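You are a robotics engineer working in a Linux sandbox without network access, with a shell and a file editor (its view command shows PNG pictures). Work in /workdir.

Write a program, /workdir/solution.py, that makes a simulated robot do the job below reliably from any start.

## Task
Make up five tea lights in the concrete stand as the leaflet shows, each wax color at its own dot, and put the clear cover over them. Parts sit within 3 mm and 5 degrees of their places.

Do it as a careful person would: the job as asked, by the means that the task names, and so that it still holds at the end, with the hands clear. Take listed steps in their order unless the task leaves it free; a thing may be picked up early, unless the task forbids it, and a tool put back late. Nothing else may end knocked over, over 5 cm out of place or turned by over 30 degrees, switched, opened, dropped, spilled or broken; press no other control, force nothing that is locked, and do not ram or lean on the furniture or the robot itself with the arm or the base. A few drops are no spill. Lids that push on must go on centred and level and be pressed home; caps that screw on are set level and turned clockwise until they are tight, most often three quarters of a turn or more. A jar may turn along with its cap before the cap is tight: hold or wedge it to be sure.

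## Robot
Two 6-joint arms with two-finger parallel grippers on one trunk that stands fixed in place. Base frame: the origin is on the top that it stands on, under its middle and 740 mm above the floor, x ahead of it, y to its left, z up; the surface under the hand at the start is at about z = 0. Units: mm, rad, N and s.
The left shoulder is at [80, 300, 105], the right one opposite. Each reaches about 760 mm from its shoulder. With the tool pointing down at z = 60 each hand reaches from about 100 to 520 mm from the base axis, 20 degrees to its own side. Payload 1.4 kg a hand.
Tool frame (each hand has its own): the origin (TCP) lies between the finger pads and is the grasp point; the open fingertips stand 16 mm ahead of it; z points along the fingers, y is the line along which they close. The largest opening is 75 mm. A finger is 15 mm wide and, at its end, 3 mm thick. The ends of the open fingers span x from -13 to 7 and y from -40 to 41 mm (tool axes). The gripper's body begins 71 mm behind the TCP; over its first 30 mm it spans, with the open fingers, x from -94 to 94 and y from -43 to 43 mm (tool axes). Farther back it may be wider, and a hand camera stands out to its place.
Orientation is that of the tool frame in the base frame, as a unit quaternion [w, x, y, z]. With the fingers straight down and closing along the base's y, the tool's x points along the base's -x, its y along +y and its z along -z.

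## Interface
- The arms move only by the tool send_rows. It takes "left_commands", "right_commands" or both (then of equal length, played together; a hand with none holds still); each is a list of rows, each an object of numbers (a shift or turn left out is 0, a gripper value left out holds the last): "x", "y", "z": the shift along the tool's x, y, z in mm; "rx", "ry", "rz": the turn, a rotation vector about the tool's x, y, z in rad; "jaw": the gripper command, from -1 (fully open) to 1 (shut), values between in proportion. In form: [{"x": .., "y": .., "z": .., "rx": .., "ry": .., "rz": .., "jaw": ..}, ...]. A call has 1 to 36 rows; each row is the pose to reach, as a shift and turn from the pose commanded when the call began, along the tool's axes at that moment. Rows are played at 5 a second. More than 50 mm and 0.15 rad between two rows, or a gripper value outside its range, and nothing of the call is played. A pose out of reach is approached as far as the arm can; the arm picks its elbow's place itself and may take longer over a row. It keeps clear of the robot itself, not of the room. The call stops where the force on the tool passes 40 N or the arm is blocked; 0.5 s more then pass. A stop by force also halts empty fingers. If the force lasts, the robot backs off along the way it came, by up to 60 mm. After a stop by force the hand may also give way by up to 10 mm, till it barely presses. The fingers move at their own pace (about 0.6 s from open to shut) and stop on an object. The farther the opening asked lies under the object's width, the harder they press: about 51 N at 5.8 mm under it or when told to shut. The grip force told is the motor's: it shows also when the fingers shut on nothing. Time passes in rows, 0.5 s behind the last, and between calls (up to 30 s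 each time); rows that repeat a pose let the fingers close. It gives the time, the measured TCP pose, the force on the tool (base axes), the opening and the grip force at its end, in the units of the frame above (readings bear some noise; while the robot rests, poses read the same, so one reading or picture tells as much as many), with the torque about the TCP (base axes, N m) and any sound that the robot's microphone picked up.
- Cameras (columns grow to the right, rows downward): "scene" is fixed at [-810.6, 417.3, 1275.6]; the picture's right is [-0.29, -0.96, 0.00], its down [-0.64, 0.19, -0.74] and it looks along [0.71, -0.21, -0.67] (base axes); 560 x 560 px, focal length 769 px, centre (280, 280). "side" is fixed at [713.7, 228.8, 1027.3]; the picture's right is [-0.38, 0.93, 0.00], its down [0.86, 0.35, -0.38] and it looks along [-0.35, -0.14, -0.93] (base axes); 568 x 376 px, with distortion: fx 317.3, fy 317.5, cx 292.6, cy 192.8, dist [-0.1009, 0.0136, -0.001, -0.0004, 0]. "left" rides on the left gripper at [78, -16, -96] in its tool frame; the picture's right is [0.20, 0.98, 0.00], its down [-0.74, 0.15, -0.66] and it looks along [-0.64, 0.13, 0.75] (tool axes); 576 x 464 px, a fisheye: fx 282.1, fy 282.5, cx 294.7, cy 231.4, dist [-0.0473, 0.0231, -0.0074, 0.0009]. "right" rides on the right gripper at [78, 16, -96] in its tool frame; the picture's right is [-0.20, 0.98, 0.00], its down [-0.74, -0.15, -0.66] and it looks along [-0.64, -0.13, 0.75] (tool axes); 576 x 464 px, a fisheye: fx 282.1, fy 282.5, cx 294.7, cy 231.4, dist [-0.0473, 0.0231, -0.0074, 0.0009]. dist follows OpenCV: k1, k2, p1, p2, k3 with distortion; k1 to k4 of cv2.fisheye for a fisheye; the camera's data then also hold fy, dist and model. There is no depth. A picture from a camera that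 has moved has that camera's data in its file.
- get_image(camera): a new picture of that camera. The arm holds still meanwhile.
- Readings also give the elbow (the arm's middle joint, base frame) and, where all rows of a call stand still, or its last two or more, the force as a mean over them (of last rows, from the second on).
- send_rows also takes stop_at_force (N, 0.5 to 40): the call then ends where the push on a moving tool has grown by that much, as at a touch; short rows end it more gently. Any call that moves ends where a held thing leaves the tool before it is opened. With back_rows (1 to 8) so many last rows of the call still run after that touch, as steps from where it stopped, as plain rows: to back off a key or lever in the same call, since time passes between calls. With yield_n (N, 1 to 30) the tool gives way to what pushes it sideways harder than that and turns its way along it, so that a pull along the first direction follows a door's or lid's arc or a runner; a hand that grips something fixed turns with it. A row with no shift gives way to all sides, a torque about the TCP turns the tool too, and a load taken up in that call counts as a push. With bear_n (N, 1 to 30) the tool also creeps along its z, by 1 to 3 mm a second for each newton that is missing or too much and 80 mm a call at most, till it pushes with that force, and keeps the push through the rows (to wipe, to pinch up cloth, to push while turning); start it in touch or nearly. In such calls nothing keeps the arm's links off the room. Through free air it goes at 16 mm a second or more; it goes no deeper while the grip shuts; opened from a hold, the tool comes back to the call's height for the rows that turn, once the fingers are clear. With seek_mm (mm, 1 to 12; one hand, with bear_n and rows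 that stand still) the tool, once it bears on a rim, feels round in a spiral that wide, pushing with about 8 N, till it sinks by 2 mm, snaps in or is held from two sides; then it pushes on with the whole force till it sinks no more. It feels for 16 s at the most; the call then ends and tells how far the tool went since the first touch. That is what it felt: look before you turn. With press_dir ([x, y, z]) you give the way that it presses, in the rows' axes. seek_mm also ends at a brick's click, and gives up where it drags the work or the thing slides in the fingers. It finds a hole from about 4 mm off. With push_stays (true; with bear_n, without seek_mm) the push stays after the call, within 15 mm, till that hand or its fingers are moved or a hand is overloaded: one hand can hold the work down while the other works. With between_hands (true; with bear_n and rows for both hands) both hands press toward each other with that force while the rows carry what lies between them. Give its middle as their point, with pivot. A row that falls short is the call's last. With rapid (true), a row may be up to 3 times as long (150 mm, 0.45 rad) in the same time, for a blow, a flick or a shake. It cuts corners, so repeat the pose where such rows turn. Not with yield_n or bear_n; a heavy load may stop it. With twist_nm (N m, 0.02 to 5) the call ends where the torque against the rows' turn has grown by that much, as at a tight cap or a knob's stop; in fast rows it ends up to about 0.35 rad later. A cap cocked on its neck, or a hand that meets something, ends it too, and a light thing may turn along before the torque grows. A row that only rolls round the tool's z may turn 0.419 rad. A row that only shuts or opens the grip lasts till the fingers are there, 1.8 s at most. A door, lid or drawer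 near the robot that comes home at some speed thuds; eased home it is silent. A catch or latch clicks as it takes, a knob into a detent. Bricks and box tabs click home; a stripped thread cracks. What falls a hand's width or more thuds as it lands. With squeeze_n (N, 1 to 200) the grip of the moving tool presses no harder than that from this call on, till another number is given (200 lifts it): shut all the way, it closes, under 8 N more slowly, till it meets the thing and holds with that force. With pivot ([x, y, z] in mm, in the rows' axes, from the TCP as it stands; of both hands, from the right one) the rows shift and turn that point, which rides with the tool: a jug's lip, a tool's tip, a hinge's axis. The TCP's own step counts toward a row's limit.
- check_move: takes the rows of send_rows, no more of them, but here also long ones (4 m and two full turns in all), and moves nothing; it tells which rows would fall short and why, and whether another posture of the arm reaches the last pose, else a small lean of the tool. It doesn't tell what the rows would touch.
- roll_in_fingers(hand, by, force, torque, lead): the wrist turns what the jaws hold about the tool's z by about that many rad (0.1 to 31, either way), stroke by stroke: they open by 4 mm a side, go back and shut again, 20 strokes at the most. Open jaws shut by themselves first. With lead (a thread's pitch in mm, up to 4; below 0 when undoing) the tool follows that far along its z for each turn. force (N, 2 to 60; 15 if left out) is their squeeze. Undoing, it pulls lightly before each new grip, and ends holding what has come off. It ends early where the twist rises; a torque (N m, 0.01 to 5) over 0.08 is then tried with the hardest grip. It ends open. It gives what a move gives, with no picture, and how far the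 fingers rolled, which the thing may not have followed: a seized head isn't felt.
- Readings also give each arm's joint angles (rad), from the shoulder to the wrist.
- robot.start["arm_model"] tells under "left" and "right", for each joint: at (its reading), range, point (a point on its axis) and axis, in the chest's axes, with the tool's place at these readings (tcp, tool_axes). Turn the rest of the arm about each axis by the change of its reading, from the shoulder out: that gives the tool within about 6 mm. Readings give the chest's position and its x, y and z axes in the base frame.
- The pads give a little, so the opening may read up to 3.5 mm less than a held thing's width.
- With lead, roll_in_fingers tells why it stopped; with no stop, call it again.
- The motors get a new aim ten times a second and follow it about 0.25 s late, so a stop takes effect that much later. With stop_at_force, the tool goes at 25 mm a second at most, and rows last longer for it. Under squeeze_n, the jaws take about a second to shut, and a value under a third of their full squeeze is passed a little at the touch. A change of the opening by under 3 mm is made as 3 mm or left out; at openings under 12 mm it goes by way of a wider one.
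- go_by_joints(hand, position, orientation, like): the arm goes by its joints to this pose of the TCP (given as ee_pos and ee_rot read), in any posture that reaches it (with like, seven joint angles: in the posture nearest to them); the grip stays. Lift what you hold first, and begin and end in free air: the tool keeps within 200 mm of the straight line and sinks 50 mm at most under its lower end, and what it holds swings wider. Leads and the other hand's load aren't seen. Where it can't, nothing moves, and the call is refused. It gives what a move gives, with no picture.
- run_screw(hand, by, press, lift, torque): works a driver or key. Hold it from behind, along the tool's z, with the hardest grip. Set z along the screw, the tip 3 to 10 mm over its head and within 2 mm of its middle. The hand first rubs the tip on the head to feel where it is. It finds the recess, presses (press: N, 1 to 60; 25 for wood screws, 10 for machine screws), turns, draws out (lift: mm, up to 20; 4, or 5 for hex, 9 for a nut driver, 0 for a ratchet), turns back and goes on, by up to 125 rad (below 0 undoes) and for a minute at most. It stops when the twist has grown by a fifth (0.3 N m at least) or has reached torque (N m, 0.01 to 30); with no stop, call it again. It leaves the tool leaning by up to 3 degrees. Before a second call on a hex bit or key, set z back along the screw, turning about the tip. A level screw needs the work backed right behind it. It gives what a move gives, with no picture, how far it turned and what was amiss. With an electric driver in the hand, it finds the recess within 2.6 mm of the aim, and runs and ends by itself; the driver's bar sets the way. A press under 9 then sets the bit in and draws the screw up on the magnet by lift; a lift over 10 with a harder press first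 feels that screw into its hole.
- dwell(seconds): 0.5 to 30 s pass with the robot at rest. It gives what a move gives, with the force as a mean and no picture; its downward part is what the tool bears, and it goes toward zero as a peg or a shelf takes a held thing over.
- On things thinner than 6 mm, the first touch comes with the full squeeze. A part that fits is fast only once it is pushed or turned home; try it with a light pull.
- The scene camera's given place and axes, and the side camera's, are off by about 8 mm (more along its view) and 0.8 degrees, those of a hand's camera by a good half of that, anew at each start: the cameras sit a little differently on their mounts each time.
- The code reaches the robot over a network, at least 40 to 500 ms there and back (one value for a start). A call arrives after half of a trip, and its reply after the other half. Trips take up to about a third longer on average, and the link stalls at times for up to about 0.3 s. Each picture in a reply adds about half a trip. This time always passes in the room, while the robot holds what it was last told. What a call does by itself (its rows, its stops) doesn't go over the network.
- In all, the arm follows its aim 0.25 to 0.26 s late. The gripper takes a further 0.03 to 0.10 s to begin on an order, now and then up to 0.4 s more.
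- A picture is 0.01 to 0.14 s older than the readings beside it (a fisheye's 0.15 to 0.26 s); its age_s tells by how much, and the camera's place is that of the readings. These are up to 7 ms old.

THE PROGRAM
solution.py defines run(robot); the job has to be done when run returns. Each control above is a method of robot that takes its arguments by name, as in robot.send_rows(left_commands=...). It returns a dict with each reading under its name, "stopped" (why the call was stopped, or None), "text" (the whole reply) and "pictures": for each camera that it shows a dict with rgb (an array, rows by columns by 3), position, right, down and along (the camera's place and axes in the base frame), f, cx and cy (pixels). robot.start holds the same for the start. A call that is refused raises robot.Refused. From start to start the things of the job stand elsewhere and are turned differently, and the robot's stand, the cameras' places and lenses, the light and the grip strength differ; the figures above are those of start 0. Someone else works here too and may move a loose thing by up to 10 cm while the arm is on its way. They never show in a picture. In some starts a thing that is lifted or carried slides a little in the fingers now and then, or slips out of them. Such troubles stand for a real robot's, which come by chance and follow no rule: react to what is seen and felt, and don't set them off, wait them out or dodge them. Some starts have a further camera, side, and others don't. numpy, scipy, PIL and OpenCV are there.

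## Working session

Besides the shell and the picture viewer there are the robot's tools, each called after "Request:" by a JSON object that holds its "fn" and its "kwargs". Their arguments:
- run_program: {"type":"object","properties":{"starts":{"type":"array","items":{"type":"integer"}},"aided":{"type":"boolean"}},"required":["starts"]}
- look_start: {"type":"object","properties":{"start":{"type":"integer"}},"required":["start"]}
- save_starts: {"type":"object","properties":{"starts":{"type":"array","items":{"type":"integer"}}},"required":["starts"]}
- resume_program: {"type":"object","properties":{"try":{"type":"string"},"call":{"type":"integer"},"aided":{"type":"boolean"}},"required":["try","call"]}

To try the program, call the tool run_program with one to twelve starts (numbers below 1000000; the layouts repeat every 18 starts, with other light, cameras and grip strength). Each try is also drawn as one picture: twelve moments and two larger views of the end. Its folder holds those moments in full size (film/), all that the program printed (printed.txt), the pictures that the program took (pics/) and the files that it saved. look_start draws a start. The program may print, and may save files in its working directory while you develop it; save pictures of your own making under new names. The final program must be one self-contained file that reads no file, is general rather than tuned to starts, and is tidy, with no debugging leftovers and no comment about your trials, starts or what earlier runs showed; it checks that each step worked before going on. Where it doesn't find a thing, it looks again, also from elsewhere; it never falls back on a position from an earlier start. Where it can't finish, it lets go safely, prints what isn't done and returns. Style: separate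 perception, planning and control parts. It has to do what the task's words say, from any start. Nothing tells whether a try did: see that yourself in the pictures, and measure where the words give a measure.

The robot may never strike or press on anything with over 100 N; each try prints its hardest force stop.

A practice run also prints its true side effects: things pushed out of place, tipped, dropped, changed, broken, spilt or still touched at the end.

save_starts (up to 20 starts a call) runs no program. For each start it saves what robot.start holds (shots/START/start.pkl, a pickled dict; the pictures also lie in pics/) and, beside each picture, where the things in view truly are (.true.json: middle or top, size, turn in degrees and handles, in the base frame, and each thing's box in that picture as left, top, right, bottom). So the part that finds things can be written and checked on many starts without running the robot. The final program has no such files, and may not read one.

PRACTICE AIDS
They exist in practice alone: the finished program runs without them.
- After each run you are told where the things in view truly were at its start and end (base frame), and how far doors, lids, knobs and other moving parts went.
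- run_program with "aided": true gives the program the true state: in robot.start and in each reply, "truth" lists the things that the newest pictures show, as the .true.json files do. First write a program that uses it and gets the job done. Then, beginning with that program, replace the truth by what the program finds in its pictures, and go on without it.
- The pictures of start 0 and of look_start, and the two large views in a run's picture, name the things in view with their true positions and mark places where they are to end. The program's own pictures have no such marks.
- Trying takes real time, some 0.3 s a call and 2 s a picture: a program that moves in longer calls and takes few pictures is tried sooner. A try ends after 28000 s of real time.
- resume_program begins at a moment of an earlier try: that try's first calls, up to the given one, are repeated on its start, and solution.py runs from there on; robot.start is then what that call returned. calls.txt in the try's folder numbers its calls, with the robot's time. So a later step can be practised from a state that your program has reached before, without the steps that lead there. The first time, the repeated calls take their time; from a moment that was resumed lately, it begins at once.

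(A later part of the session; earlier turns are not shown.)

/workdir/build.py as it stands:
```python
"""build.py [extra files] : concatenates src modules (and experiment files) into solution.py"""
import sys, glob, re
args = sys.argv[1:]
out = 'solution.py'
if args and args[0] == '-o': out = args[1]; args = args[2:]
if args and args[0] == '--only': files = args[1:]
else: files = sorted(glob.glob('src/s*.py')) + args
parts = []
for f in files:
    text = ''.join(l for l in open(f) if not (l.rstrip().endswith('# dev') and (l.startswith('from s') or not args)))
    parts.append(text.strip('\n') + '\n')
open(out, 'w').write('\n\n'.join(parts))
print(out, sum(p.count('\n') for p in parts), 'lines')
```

```bash
cd /workdir; ls runs/042_start214 runs/042_start214/film; sed -n 800,830p solution.py; cat mont.py crop.py
```

```text
runs/042_start214:
calls.txt
film
film.png
pics
printed.txt
solution.py

runs/042_start214/film:
00_0s.png
01_43s.png
02_74s.png
03_135s.png
04_197s.png
05_247s.png
06_349s.png
07_438s.png
08_615s.png
09_849s.png
10_946s.png
11_1090s.png
        mask = coloured & (np.abs(wrap(hue - value, 360.0)) < 18.0)
        _, _, stats, centres = cv2.connectedComponentsWithStats(mask.astype(np.uint8))
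        for area, centre in zip(stats[1:, cv2.CC_STAT_AREA], centres[1:]):
            place = view.camera.on_plane(centre, HEIGHT["wax"] / 2)
            distance = norm(place - view.camera.pose.p)
            if distance < 480.0 and 14.0 < np.sqrt(area / np.pi) * distance / view.camera.focal[0] < 26.0:
                places.append(at_height(place, 0.0))
    return places


def stem_contrast(view, pose):
    """How much a wick's stem stands out from what is beside it, or None where the view can't tell."""
    stem = pose(np.outer(np.arange(6.0, 29.0, 1.5), UP))
    pixels = view.camera.project(stem)
    off_disc = norm(view.camera.on_plane(pixels, pose.p[2]) - pose.p) > RADIUS["wick"] + 2.0
    chosen = off_disc & view.shows(stem)
    if chosen.sum() < 4:
        return None
    across = unit(pixels[-1] - pixels[0])[::-1] * [-1.0, 1.0]
    width = 1.5 + 2.0 * view.camera.focal[0] / norm(pose.p - view.camera.pose.p)
    offsets = np.arange(-2.0, 2.1, 0.5)[:, None] + [-width, 0.0, width]
    light = view.colours(pixels[chosen] + offsets[..., None, None] * across, view.layers)[..., 0]
    return np.median(light[:, 1] / np.maximum(light[:, 0], light[:, 2]), 1).max() - 1.0


def best_slab(points, evidence, step):
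    """Pose and score of the stand-sized rectangle that best stands out in a map of evidence."""
    size = evidence.shape[0]
    inner, outer = (tuple(int(2 * (half + rim) / step) // 2 * 2 + 1 for half in OUTLINE[::-1]) for rim in (-2.0, 14.0))
    best = (-np.inf, None)
    for yaw in np.arange(0.0, 180.0, 3.0):
import sys, cv2, numpy as np
def mont(files, out, cols=3, scale=1.0):
    ims=[cv2.imread(f) for f in files]
    ims=[cv2.resize(i,None,fx=scale,fy=scale,interpolation=cv2.INTER_CUBIC) for i in ims if i is not None]
    h=max(i.shape[0] for i in ims); w=max(i.shape[1] for i in ims)
    rows=(len(ims)+cols-1)//cols
    M=np.zeros((rows*h,cols*w,3),np.uint8)
    for k,i in enumerate(ims):
        r,c=divmod(k,cols); M[r*h:r*h+i.shape[0],c*w:c*w+i.shape[1]]=i
    cv2.imwrite(out,M)
if __name__=='__main__':
    mont(sys.argv[4:],sys.argv[1],int(sys.argv[2]),float(sys.argv[3]))
import pickle,sys,cv2,numpy as np
log,pics=pickle.load(open(sys.argv[1],'rb'))
if len(sys.argv)==2: print([(i,p['tag']) for i,p in enumerate(pics)]); sys.exit()
x0,y0,x1,y1=map(int,sys.argv[2].split(',')); sc=float(sys.argv[3]); cols=int(sys.argv[4]); ims=[]
for i in map(int,sys.argv[5:]):
    im=cv2.resize(pics[i]['pic']['rgb'][y0:y1,x0:x1,::-1],None,fx=sc,fy=sc,interpolation=cv2.INTER_CUBIC); cv2.putText(im,f"{i} {pics[i]['tag']}",(3,14),0,.5,(0,255,255),1); ims.append(im)
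while len(ims)%cols: ims.append(ims[0]*0)
cv2.imwrite('tmp/c.png',np.vstack([np.hstack(ims[i:i+cols]) for i in range(0,len(ims),cols)]))
```

View /workdir/runs/042_start214/film.png

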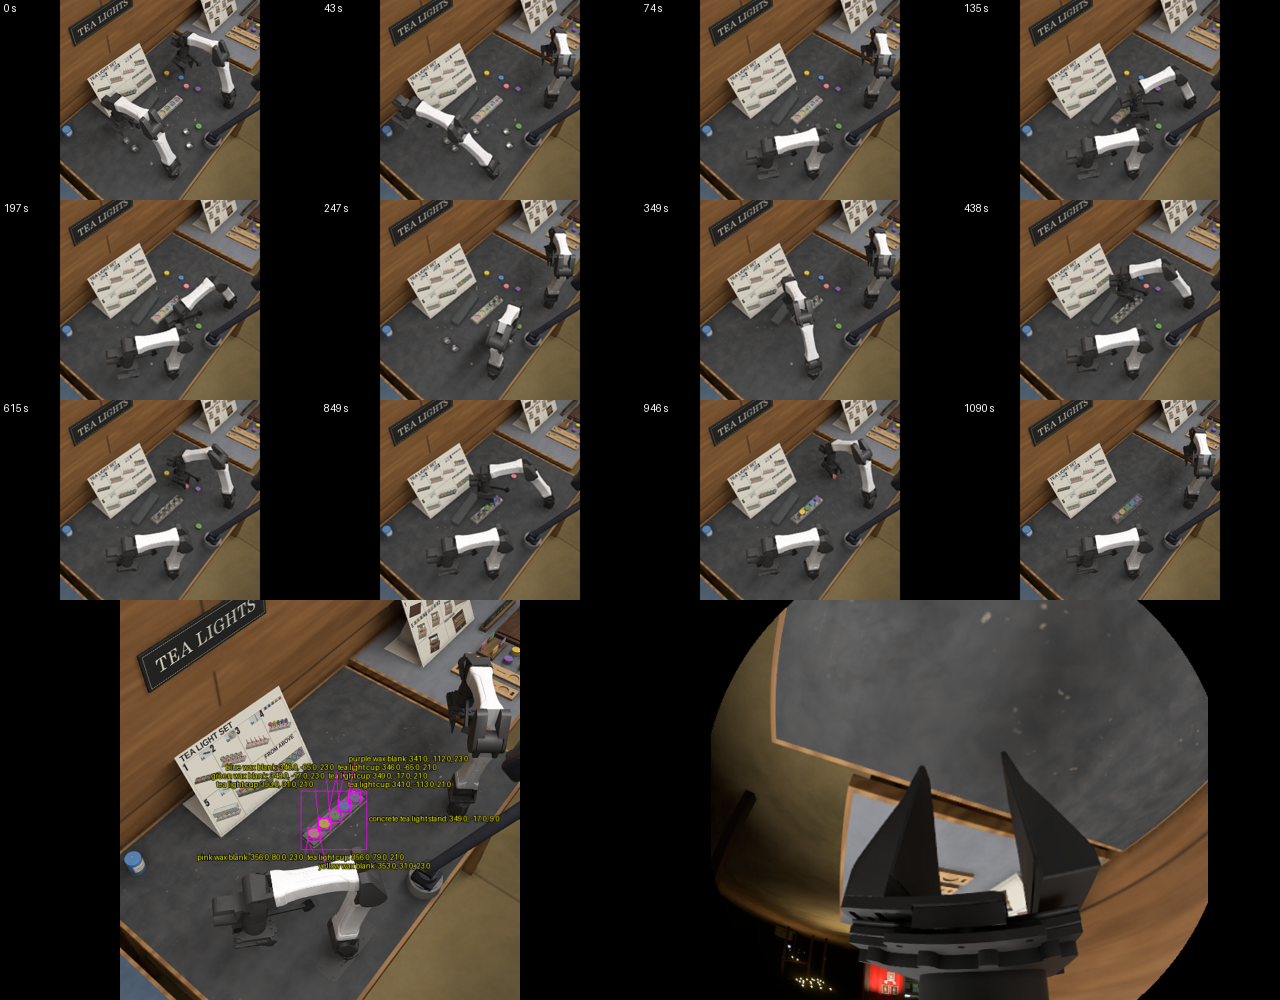

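```bash
cd /workdir && for s in 214 217 222; do ls runs/042_start$s/pics/*.png | tail -4; tail -12 runs/042_start$s/calls.txt | cut -c1-150; done; python3 mont.py tmp/m.png 3 0.9 $(for s in 214 217 222; do ls runs/042_start$s/pics/*.png | tail -3; done)
```

```text
runs/042_start214/pics/520_left.png
runs/042_start214/pics/523_left.png
runs/042_start214/pics/525_left.png
runs/042_start214/pics/531_left.png
471 1062.9 s get_image
472 1066.5 s send_rows
473 1066.7 s get_image
474 1068.3 s send_rows
475 1070.2 s send_rows
476 1071.9 s send_rows
477 1073.5 s send_rows
478 1076.8 s send_rows
479 1077.0 s get_image
480 1080.6 s send_rows
481 1082.5 s send_rows
482 1089.9 s send_rows
runs/042_start217/pics/618_right.png
runs/042_start217/pics/621_right.png
runs/042_start217/pics/623_right.png
runs/042_start217/pics/629_right.png
566 1235.0 s get_image
567 1238.5 s send_rows
568 1238.7 s get_image
569 1240.2 s send_rows
570 1242.0 s send_rows
571 1243.7 s send_rows
572 1245.2 s send_rows
573 1248.4 s send_rows
574 1248.6 s get_image
575 1252.1 s send_rows
576 1253.9 s send_rows
577 1257.8 s send_rows
runs/042_start222/pics/594_right.png
runs/042_start222/pics/598_right.png
runs/042_start222/pics/600_right.png
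runs/042_start222/pics/606_right.png
542 1188.3 s get_image
543 1191.8 s send_rows
544 1192.0 s get_image
545 1193.5 s send_rows
546 1195.3 s send_rows
547 1197.0 s send_rows
548 1198.6 s send_rows
549 1201.8 s send_rows
550 1202.0 s get_image
551 1205.4 s send_rows
552 1207.3 s send_rows
553 1211.9 s send_rows
```

View /workdir/tmp/m.png

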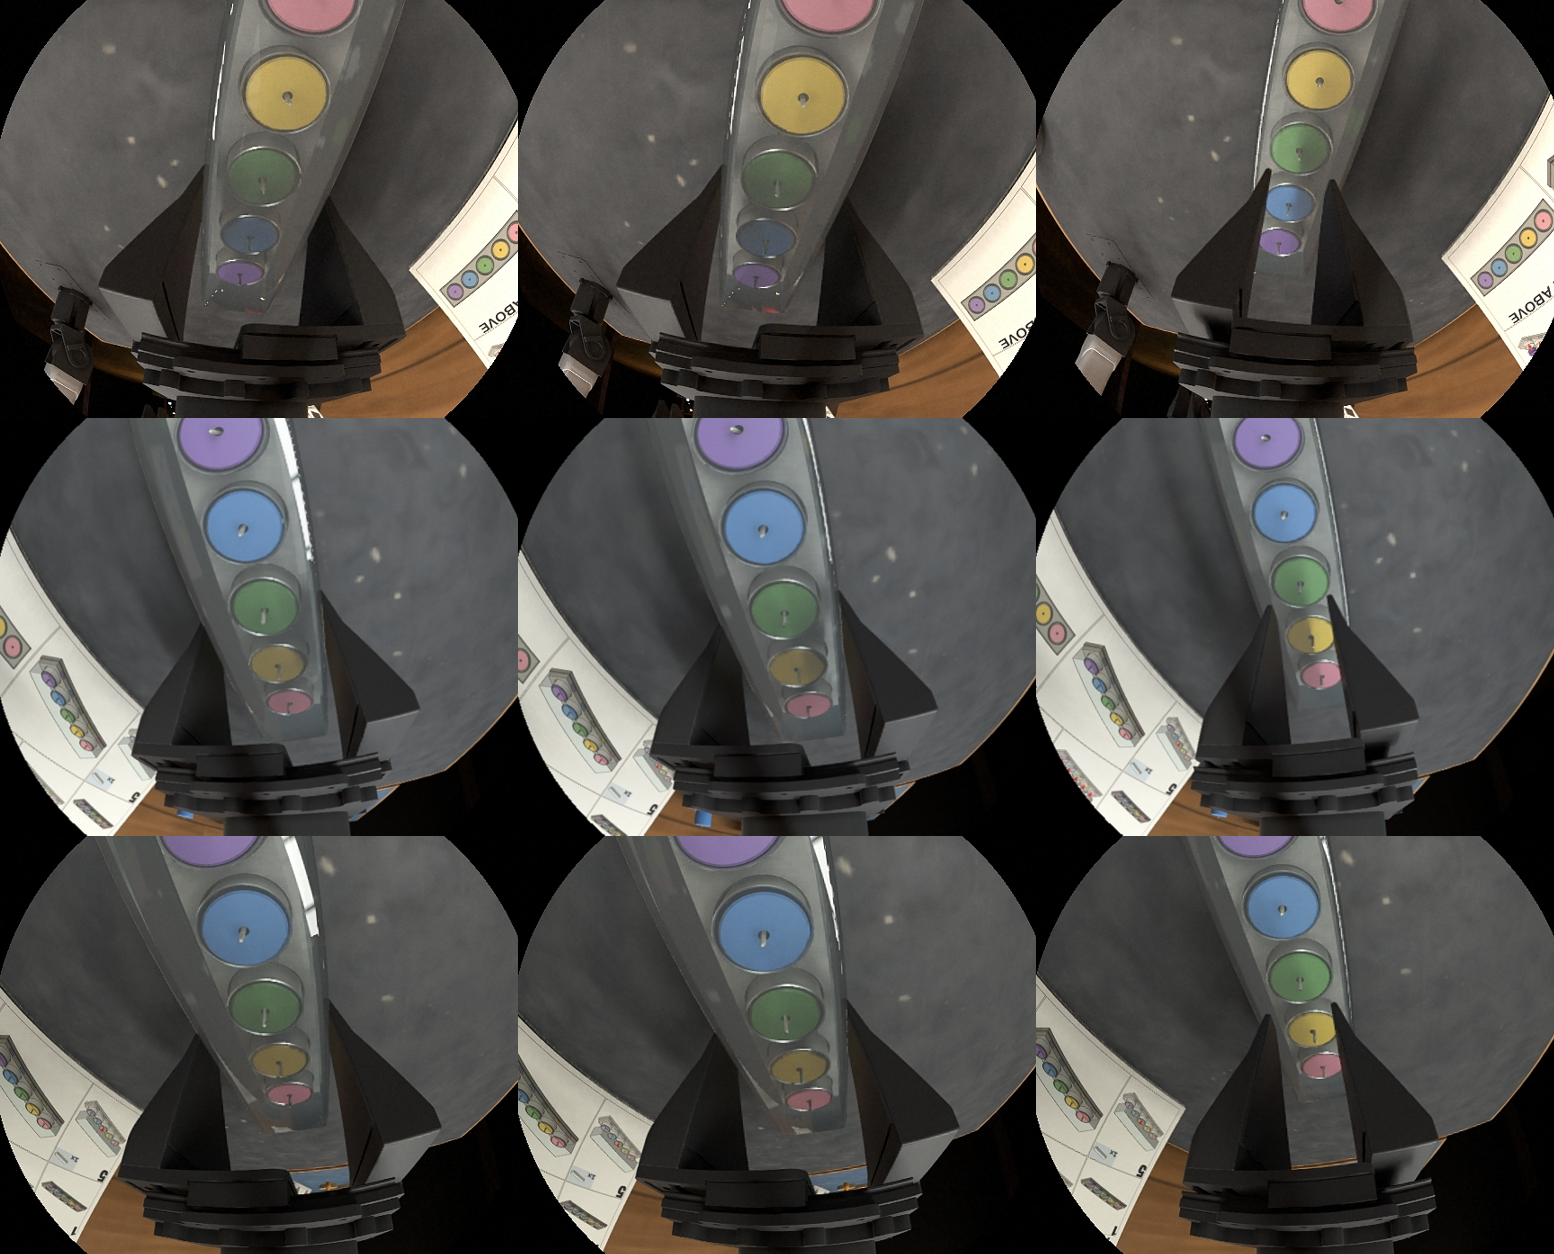

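```bash
cd /workdir && grep -h -A1 "Warning" runs/0[2-4]*/printed.txt | grep -v '^--' | sed 's/^.*solution.py:[0-9]*: //' | sort | uniq -c | sort -rn | head -20; grep -l "Warning" runs/0[2-4]*/printed.txt; grep -n "def colours" -A22 solution.py; grep -n "stem_contrast" -B6 -A8 solution.py | sed -n 30,110p; python3 mont.py tmp/m.png 3 0.9 $(for s in 212 213 215 216 218 219 220 221 223; do ls runs/042_start$s/pics/*.png | tail -1; done)
```

```text
      1 RuntimeWarning: divide by zero encountered in divide
      1   return np.median(light[:, 1] / np.maximum(light[:, 0], light[:, 2]), 1).max() - 1.0
runs/042_start213/printed.txt
402:    def colours(self, pixels, image=None):
403-        pixels = np.asarray(pixels, np.float32)
404-        image = self.rgb if image is None else image
405-        flat = pixels.reshape(-1, 2)
406-        width = 1024
407-        padded = np.zeros(((len(flat) // width + 1) * width, 2), np.float32)
408-        padded[:len(flat)] = flat
409-        padded = padded.reshape(-1, width, 2)
410-        found = cv2.remap(image, padded, None, cv2.INTER_LINEAR).reshape((-1,) + image.shape[2:])
411-        return found[:len(flat)].reshape(pixels.shape[:-1] + image.shape[2:])
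412-
413-    def shows(self, points):
414-        """Which points lie ahead of the camera and in clear parts of the picture."""
415-        local = self.camera.pose.local(points)
416-        return (self.colours(self.camera.pixels(local), self.clear) > 0) & (local[..., 2] > 1.0)
417-
418-    def shed(self):
419-        """Frees the memory of the derived images."""
420-        for name in ("rgb", "balanced", "layers", "slopes"):
421-            self.__dict__.pop(name, None)
422-
423-    @cached_property
424-    def rgb(self):
1341-                return False
1342-        if kind in RADIUS:
```

View /workdir/tmp/m.png

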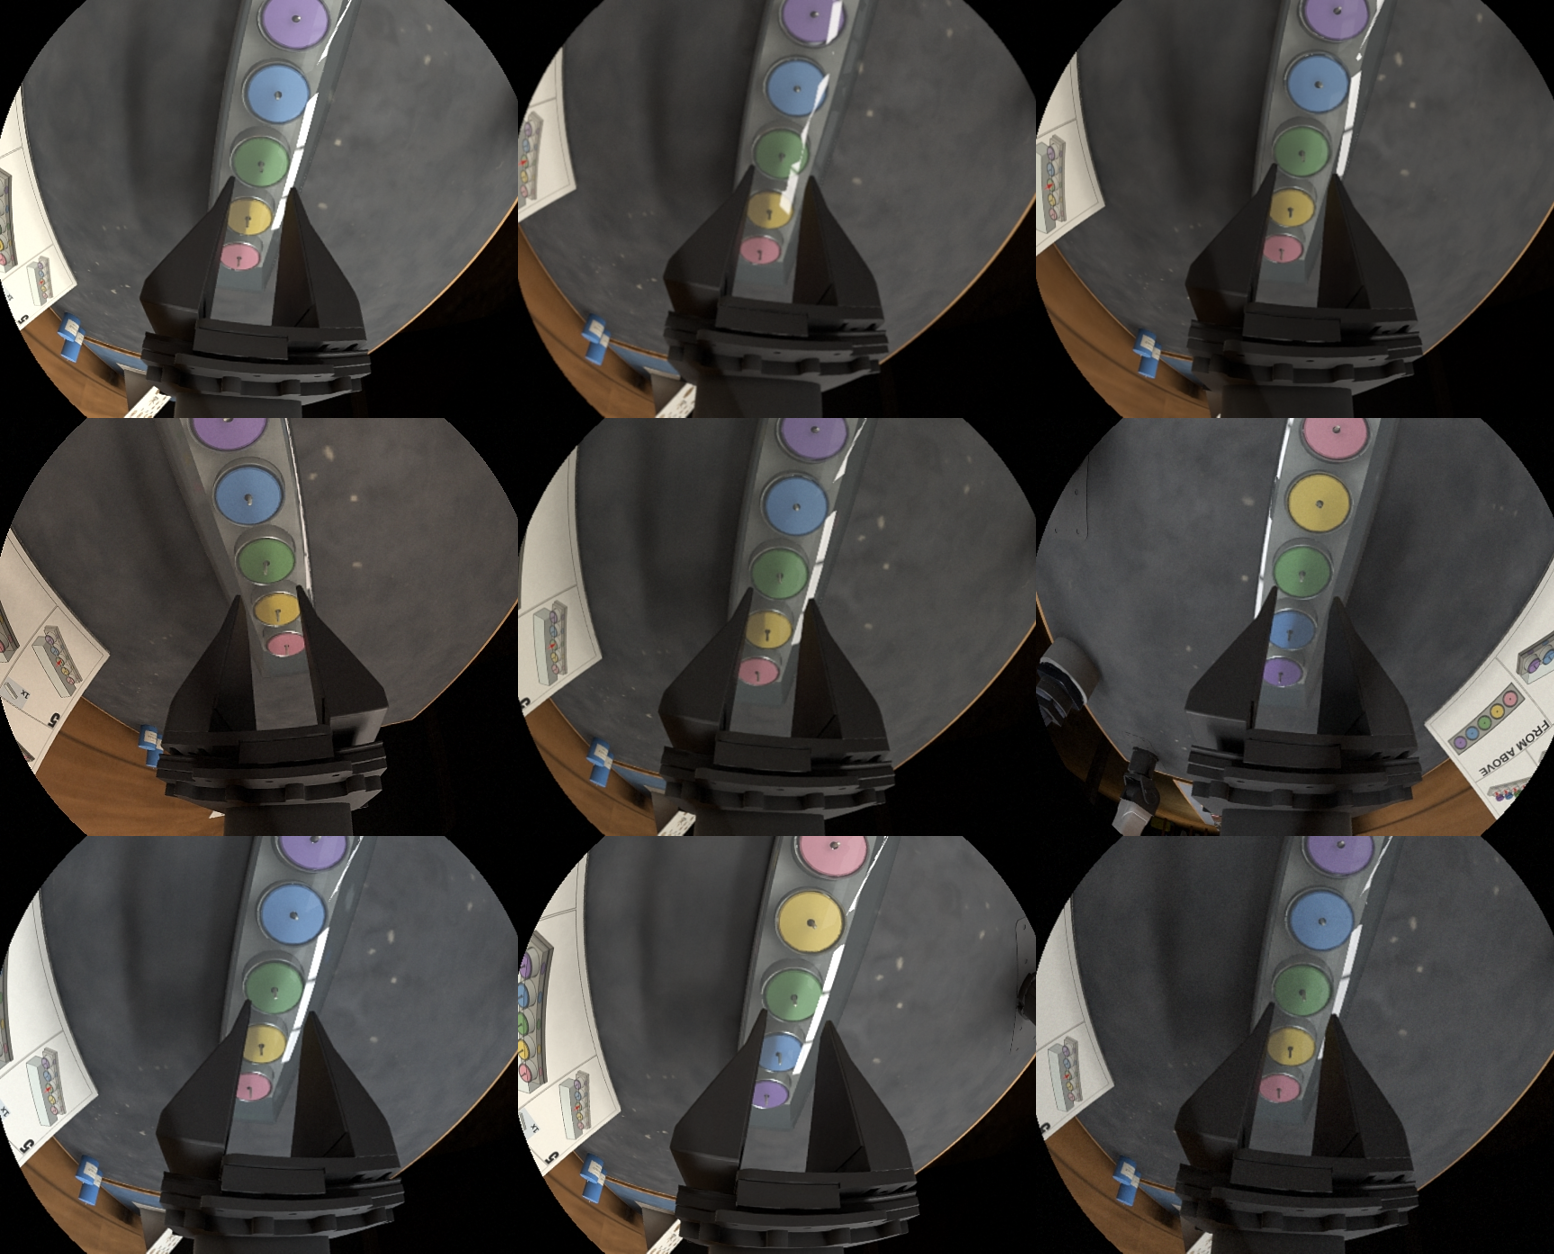

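```bash
cd /workdir; sed -n 383,400p solution.py; sed -n 423,470p solution.py; grep -n "stem_contrast" solution.py src/*.py; sed -n 1322,1350p solution.py
```

```text
    def hide_leaflet(self, pose, margin):
        foot, top, _ = LEAFLET + [0.0, -margin, 0.0]
        side = np.array([LEAFLET_WIDTH / 2 + margin, 0.0, 0.0])
        points = pose(polyline([foot - side, foot + side, top + side, top - side], 15.0, True))
        local = self.camera.pose.local(points)
        if (local[:, 2] > -0.2 * norm(local)).sum() > 2:
            self.hide_polygon(points[local[:, 2] > -0.2 * norm(local)], 2)

    def hide_gripper(self, tool, opening, margin=3):
        """Masks the fingers and body of the hand that carries the camera."""
        for side in (-1, 1):
            finger = (FINGER + [0.0, opening / 2, 0.0]) * [1, side, 1]
            foot = [[0.0, side * (opening / 2 + 27.0), -75.0], [0.0, side * (opening / 2 - 2.0), -75.0]]
            self.hide_polygon(tool(polyline(np.vstack([finger, foot]), 15.0, True)), margin)
        body = [[-90, -52, -54], [-90, 52, -54], [8, 70, -58], [20, 90, -110], [30, 0, -190],
                [20, -90, -110], [8, -70, -58]]
        self.hide_polygon(tool(polyline(body, 15.0, True)), margin)
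    @cached_property
    def rgb(self):
        return self.raw.astype(np.float32)

    @cached_property
    def well_clear(self):
        return cv2.erode(self.clear, np.ones((35, 35), np.uint8))

    @cached_property
    def table_colour(self):
        points = grid(np.arange(0.0, 750.0, 12.0), np.arange(-350.0, 560.0, 12.0), [0.0]).reshape(-1, 3)
        colours = self.colours(self.camera.project(points[self.shows(points)]))
        grey = colours[(np.ptp(colours, axis=1) < 0.25 * colours.max(1)) & (colours.min(1) > 25.0)]
        return np.median(grey, 0) if len(grey) > 20 else np.full(3, 70.0)

    @cached_property
    def balanced(self):
        """The picture with the grey table made neutral."""
        return self.rgb * (self.table_colour.mean() / self.table_colour).astype(np.float32)

    @cached_property
    def layers(self):
        """Brightness and colourfulness."""
        return np.dstack([self.balanced.mean(2), np.ptp(self.balanced, axis=2)])

    @cached_property
    def slopes(self):
        """Gradients of the layers, flattened so that faint edges count nearly like strong ones."""
        rows, columns = np.gradient(cv2.GaussianBlur(self.layers, (0, 0), 1.1), axis=(0, 1))
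        faint = 0.4 + 0.015 * cv2.GaussianBlur(self.layers[..., 0], (0, 0), 3.0)[..., None]
        size = (np.hypot(rows, columns) + faint) / np.maximum(self.clear[..., None], 1e-6)
        return np.dstack([columns / size, rows / size])[..., [0, 2, 1, 3]].astype(np.float32)


def find_leaflet(views, robot_points, guess=None):
    """Pose of the leaning leaflet, an obstacle: where its face best covers the paper in the views."""
    foot, top, _ = LEAFLET
    across, up = grid(np.linspace(-0.6, 0.6, 24), np.linspace(-0.13, 1.13, 19)).reshape(-1, 2).T
    sheet = foot + up[:, None] * (top - foot) + across[:, None] * [LEAFLET_WIDTH, 0.0, 0.0]
    weights = np.where((np.abs(across) < 0.5) & (np.abs(up - 0.5) < 0.5), 1.0, -0.5)
    facing = unit(np.cross([1.0, 0.0, 0.0], top - foot))
    papers = []
    for view in views:
        relative = view.rgb / view.table_colour
        paper = (relative.min(2) > 1.45) & (np.ptp(relative, axis=2) < 0.3 * relative.max(2))
        paper = cv2.morphologyEx(paper.astype(np.uint8), cv2.MORPH_CLOSE, np.ones((7, 7), np.uint8))
        papers.append(cv2.GaussianBlur((paper - 0.55).astype(np.float32) * view.clear, (0, 0), 2.0))

solution.py:810:def stem_contrast(view, pose):
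solution.py:1334:            stem = None if known else stem_contrast(view, found.pose)
src/s3_find.py:92:def stem_contrast(view, pose):
src/s5_scene.py:251:            stem = None if known else stem_contrast(view, found.pose)
            return ABSENT
        rivals = {end: end_fit(end, POCKETS[3]) for end in ends if mistakable}
        margins = [ends[end] - rival.support for end, rival in rivals.items() if rival.seen > 0.35]
        return UNCLEAR if mistakable and min(margins, default=0.0) < 0.53 else FOUND

    @staticmethod
    def _bears_out(view, kind, found, thing):
        """Whether a fit is a thing of its kind. One that isn't expected has to look the part in more than its edges."""
        if kind == "wick" and thing and thing.stand:
            return found.support > 0.58
        if kind == "wick":
            known = thing and thing.hits > 1.0 and norm(found.pose.p - thing.place) < 4.0
            stem = None if known else stem_contrast(view, found.pose)
            return found.support > (0.65 if known else 0.75) and (stem is None or stem > 0.06)
        if kind in RADIUS and not thing:
            top = found.pose(HEIGHT[kind] * UP)
            around = circle(top, RADIUS[kind] + 8.0, BRIGHT, 16).points
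            coloured, on_grey = colour_votes(view, top, 10.0)[1], is_grey(view, around, 0.3).mean() >= 0.4
            if coloured != (kind == "wax") or (kind == "cup" and not on_grey):
                return False
        if kind in RADIUS:
            return found.support > (0.55 if kind == "cup" else 0.7)
        return found.support > 0.6 and len(found.outline) > 25 and (kind == "stand" or found.weakest > 0.4)

    def track(self, shot, thing):
        """Looks for a thing at its place, and takes in what is seen."""
        view, estimate = shot.view, self.estimate
        view.camera = estimate.camera(shot.hand)
        scale = norm(view.camera.pose.p - thing.place) / view.camera.focal[0]
```

```bash
cd /workdir && python3 - <<'E'
p='src/s3_find.py'
s=open(p).read()
a="np.median(light[:, 1] / np.maximum(light[:, 0], light[:, 2]), 1).max() - 1.0"
b="np.median(light[:, 1] / np.maximum(light[:, 0], light[:, 2]).clip(1.0, None), 1).max() - 1.0"
assert s.count(a)==1
open(p,'w').write(s.replace(a,b))
E
python3 build.py && diff tmp/final_before.py solution.py; python3 -c "import solution; print('imports')"; grep -c "# dev" solution.py; awk 'length>120' solution.py | wc -l; grep -nE "open\(|truth|pickle|np\.load|imread" solution.py; mkdir -p bak/c20 && cp -r src bak/c20/ && cp solution.py bak/c20/
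```

```text
solution.py 2572 lines
822c822
<     return np.median(light[:, 1] / np.maximum(light[:, 0], light[:, 2]), 1).max() - 1.0
---
>     return np.median(light[:, 1] / np.maximum(light[:, 0], light[:, 2]).clip(1.0, None), 1).max() - 1.0
imports
0
0
```

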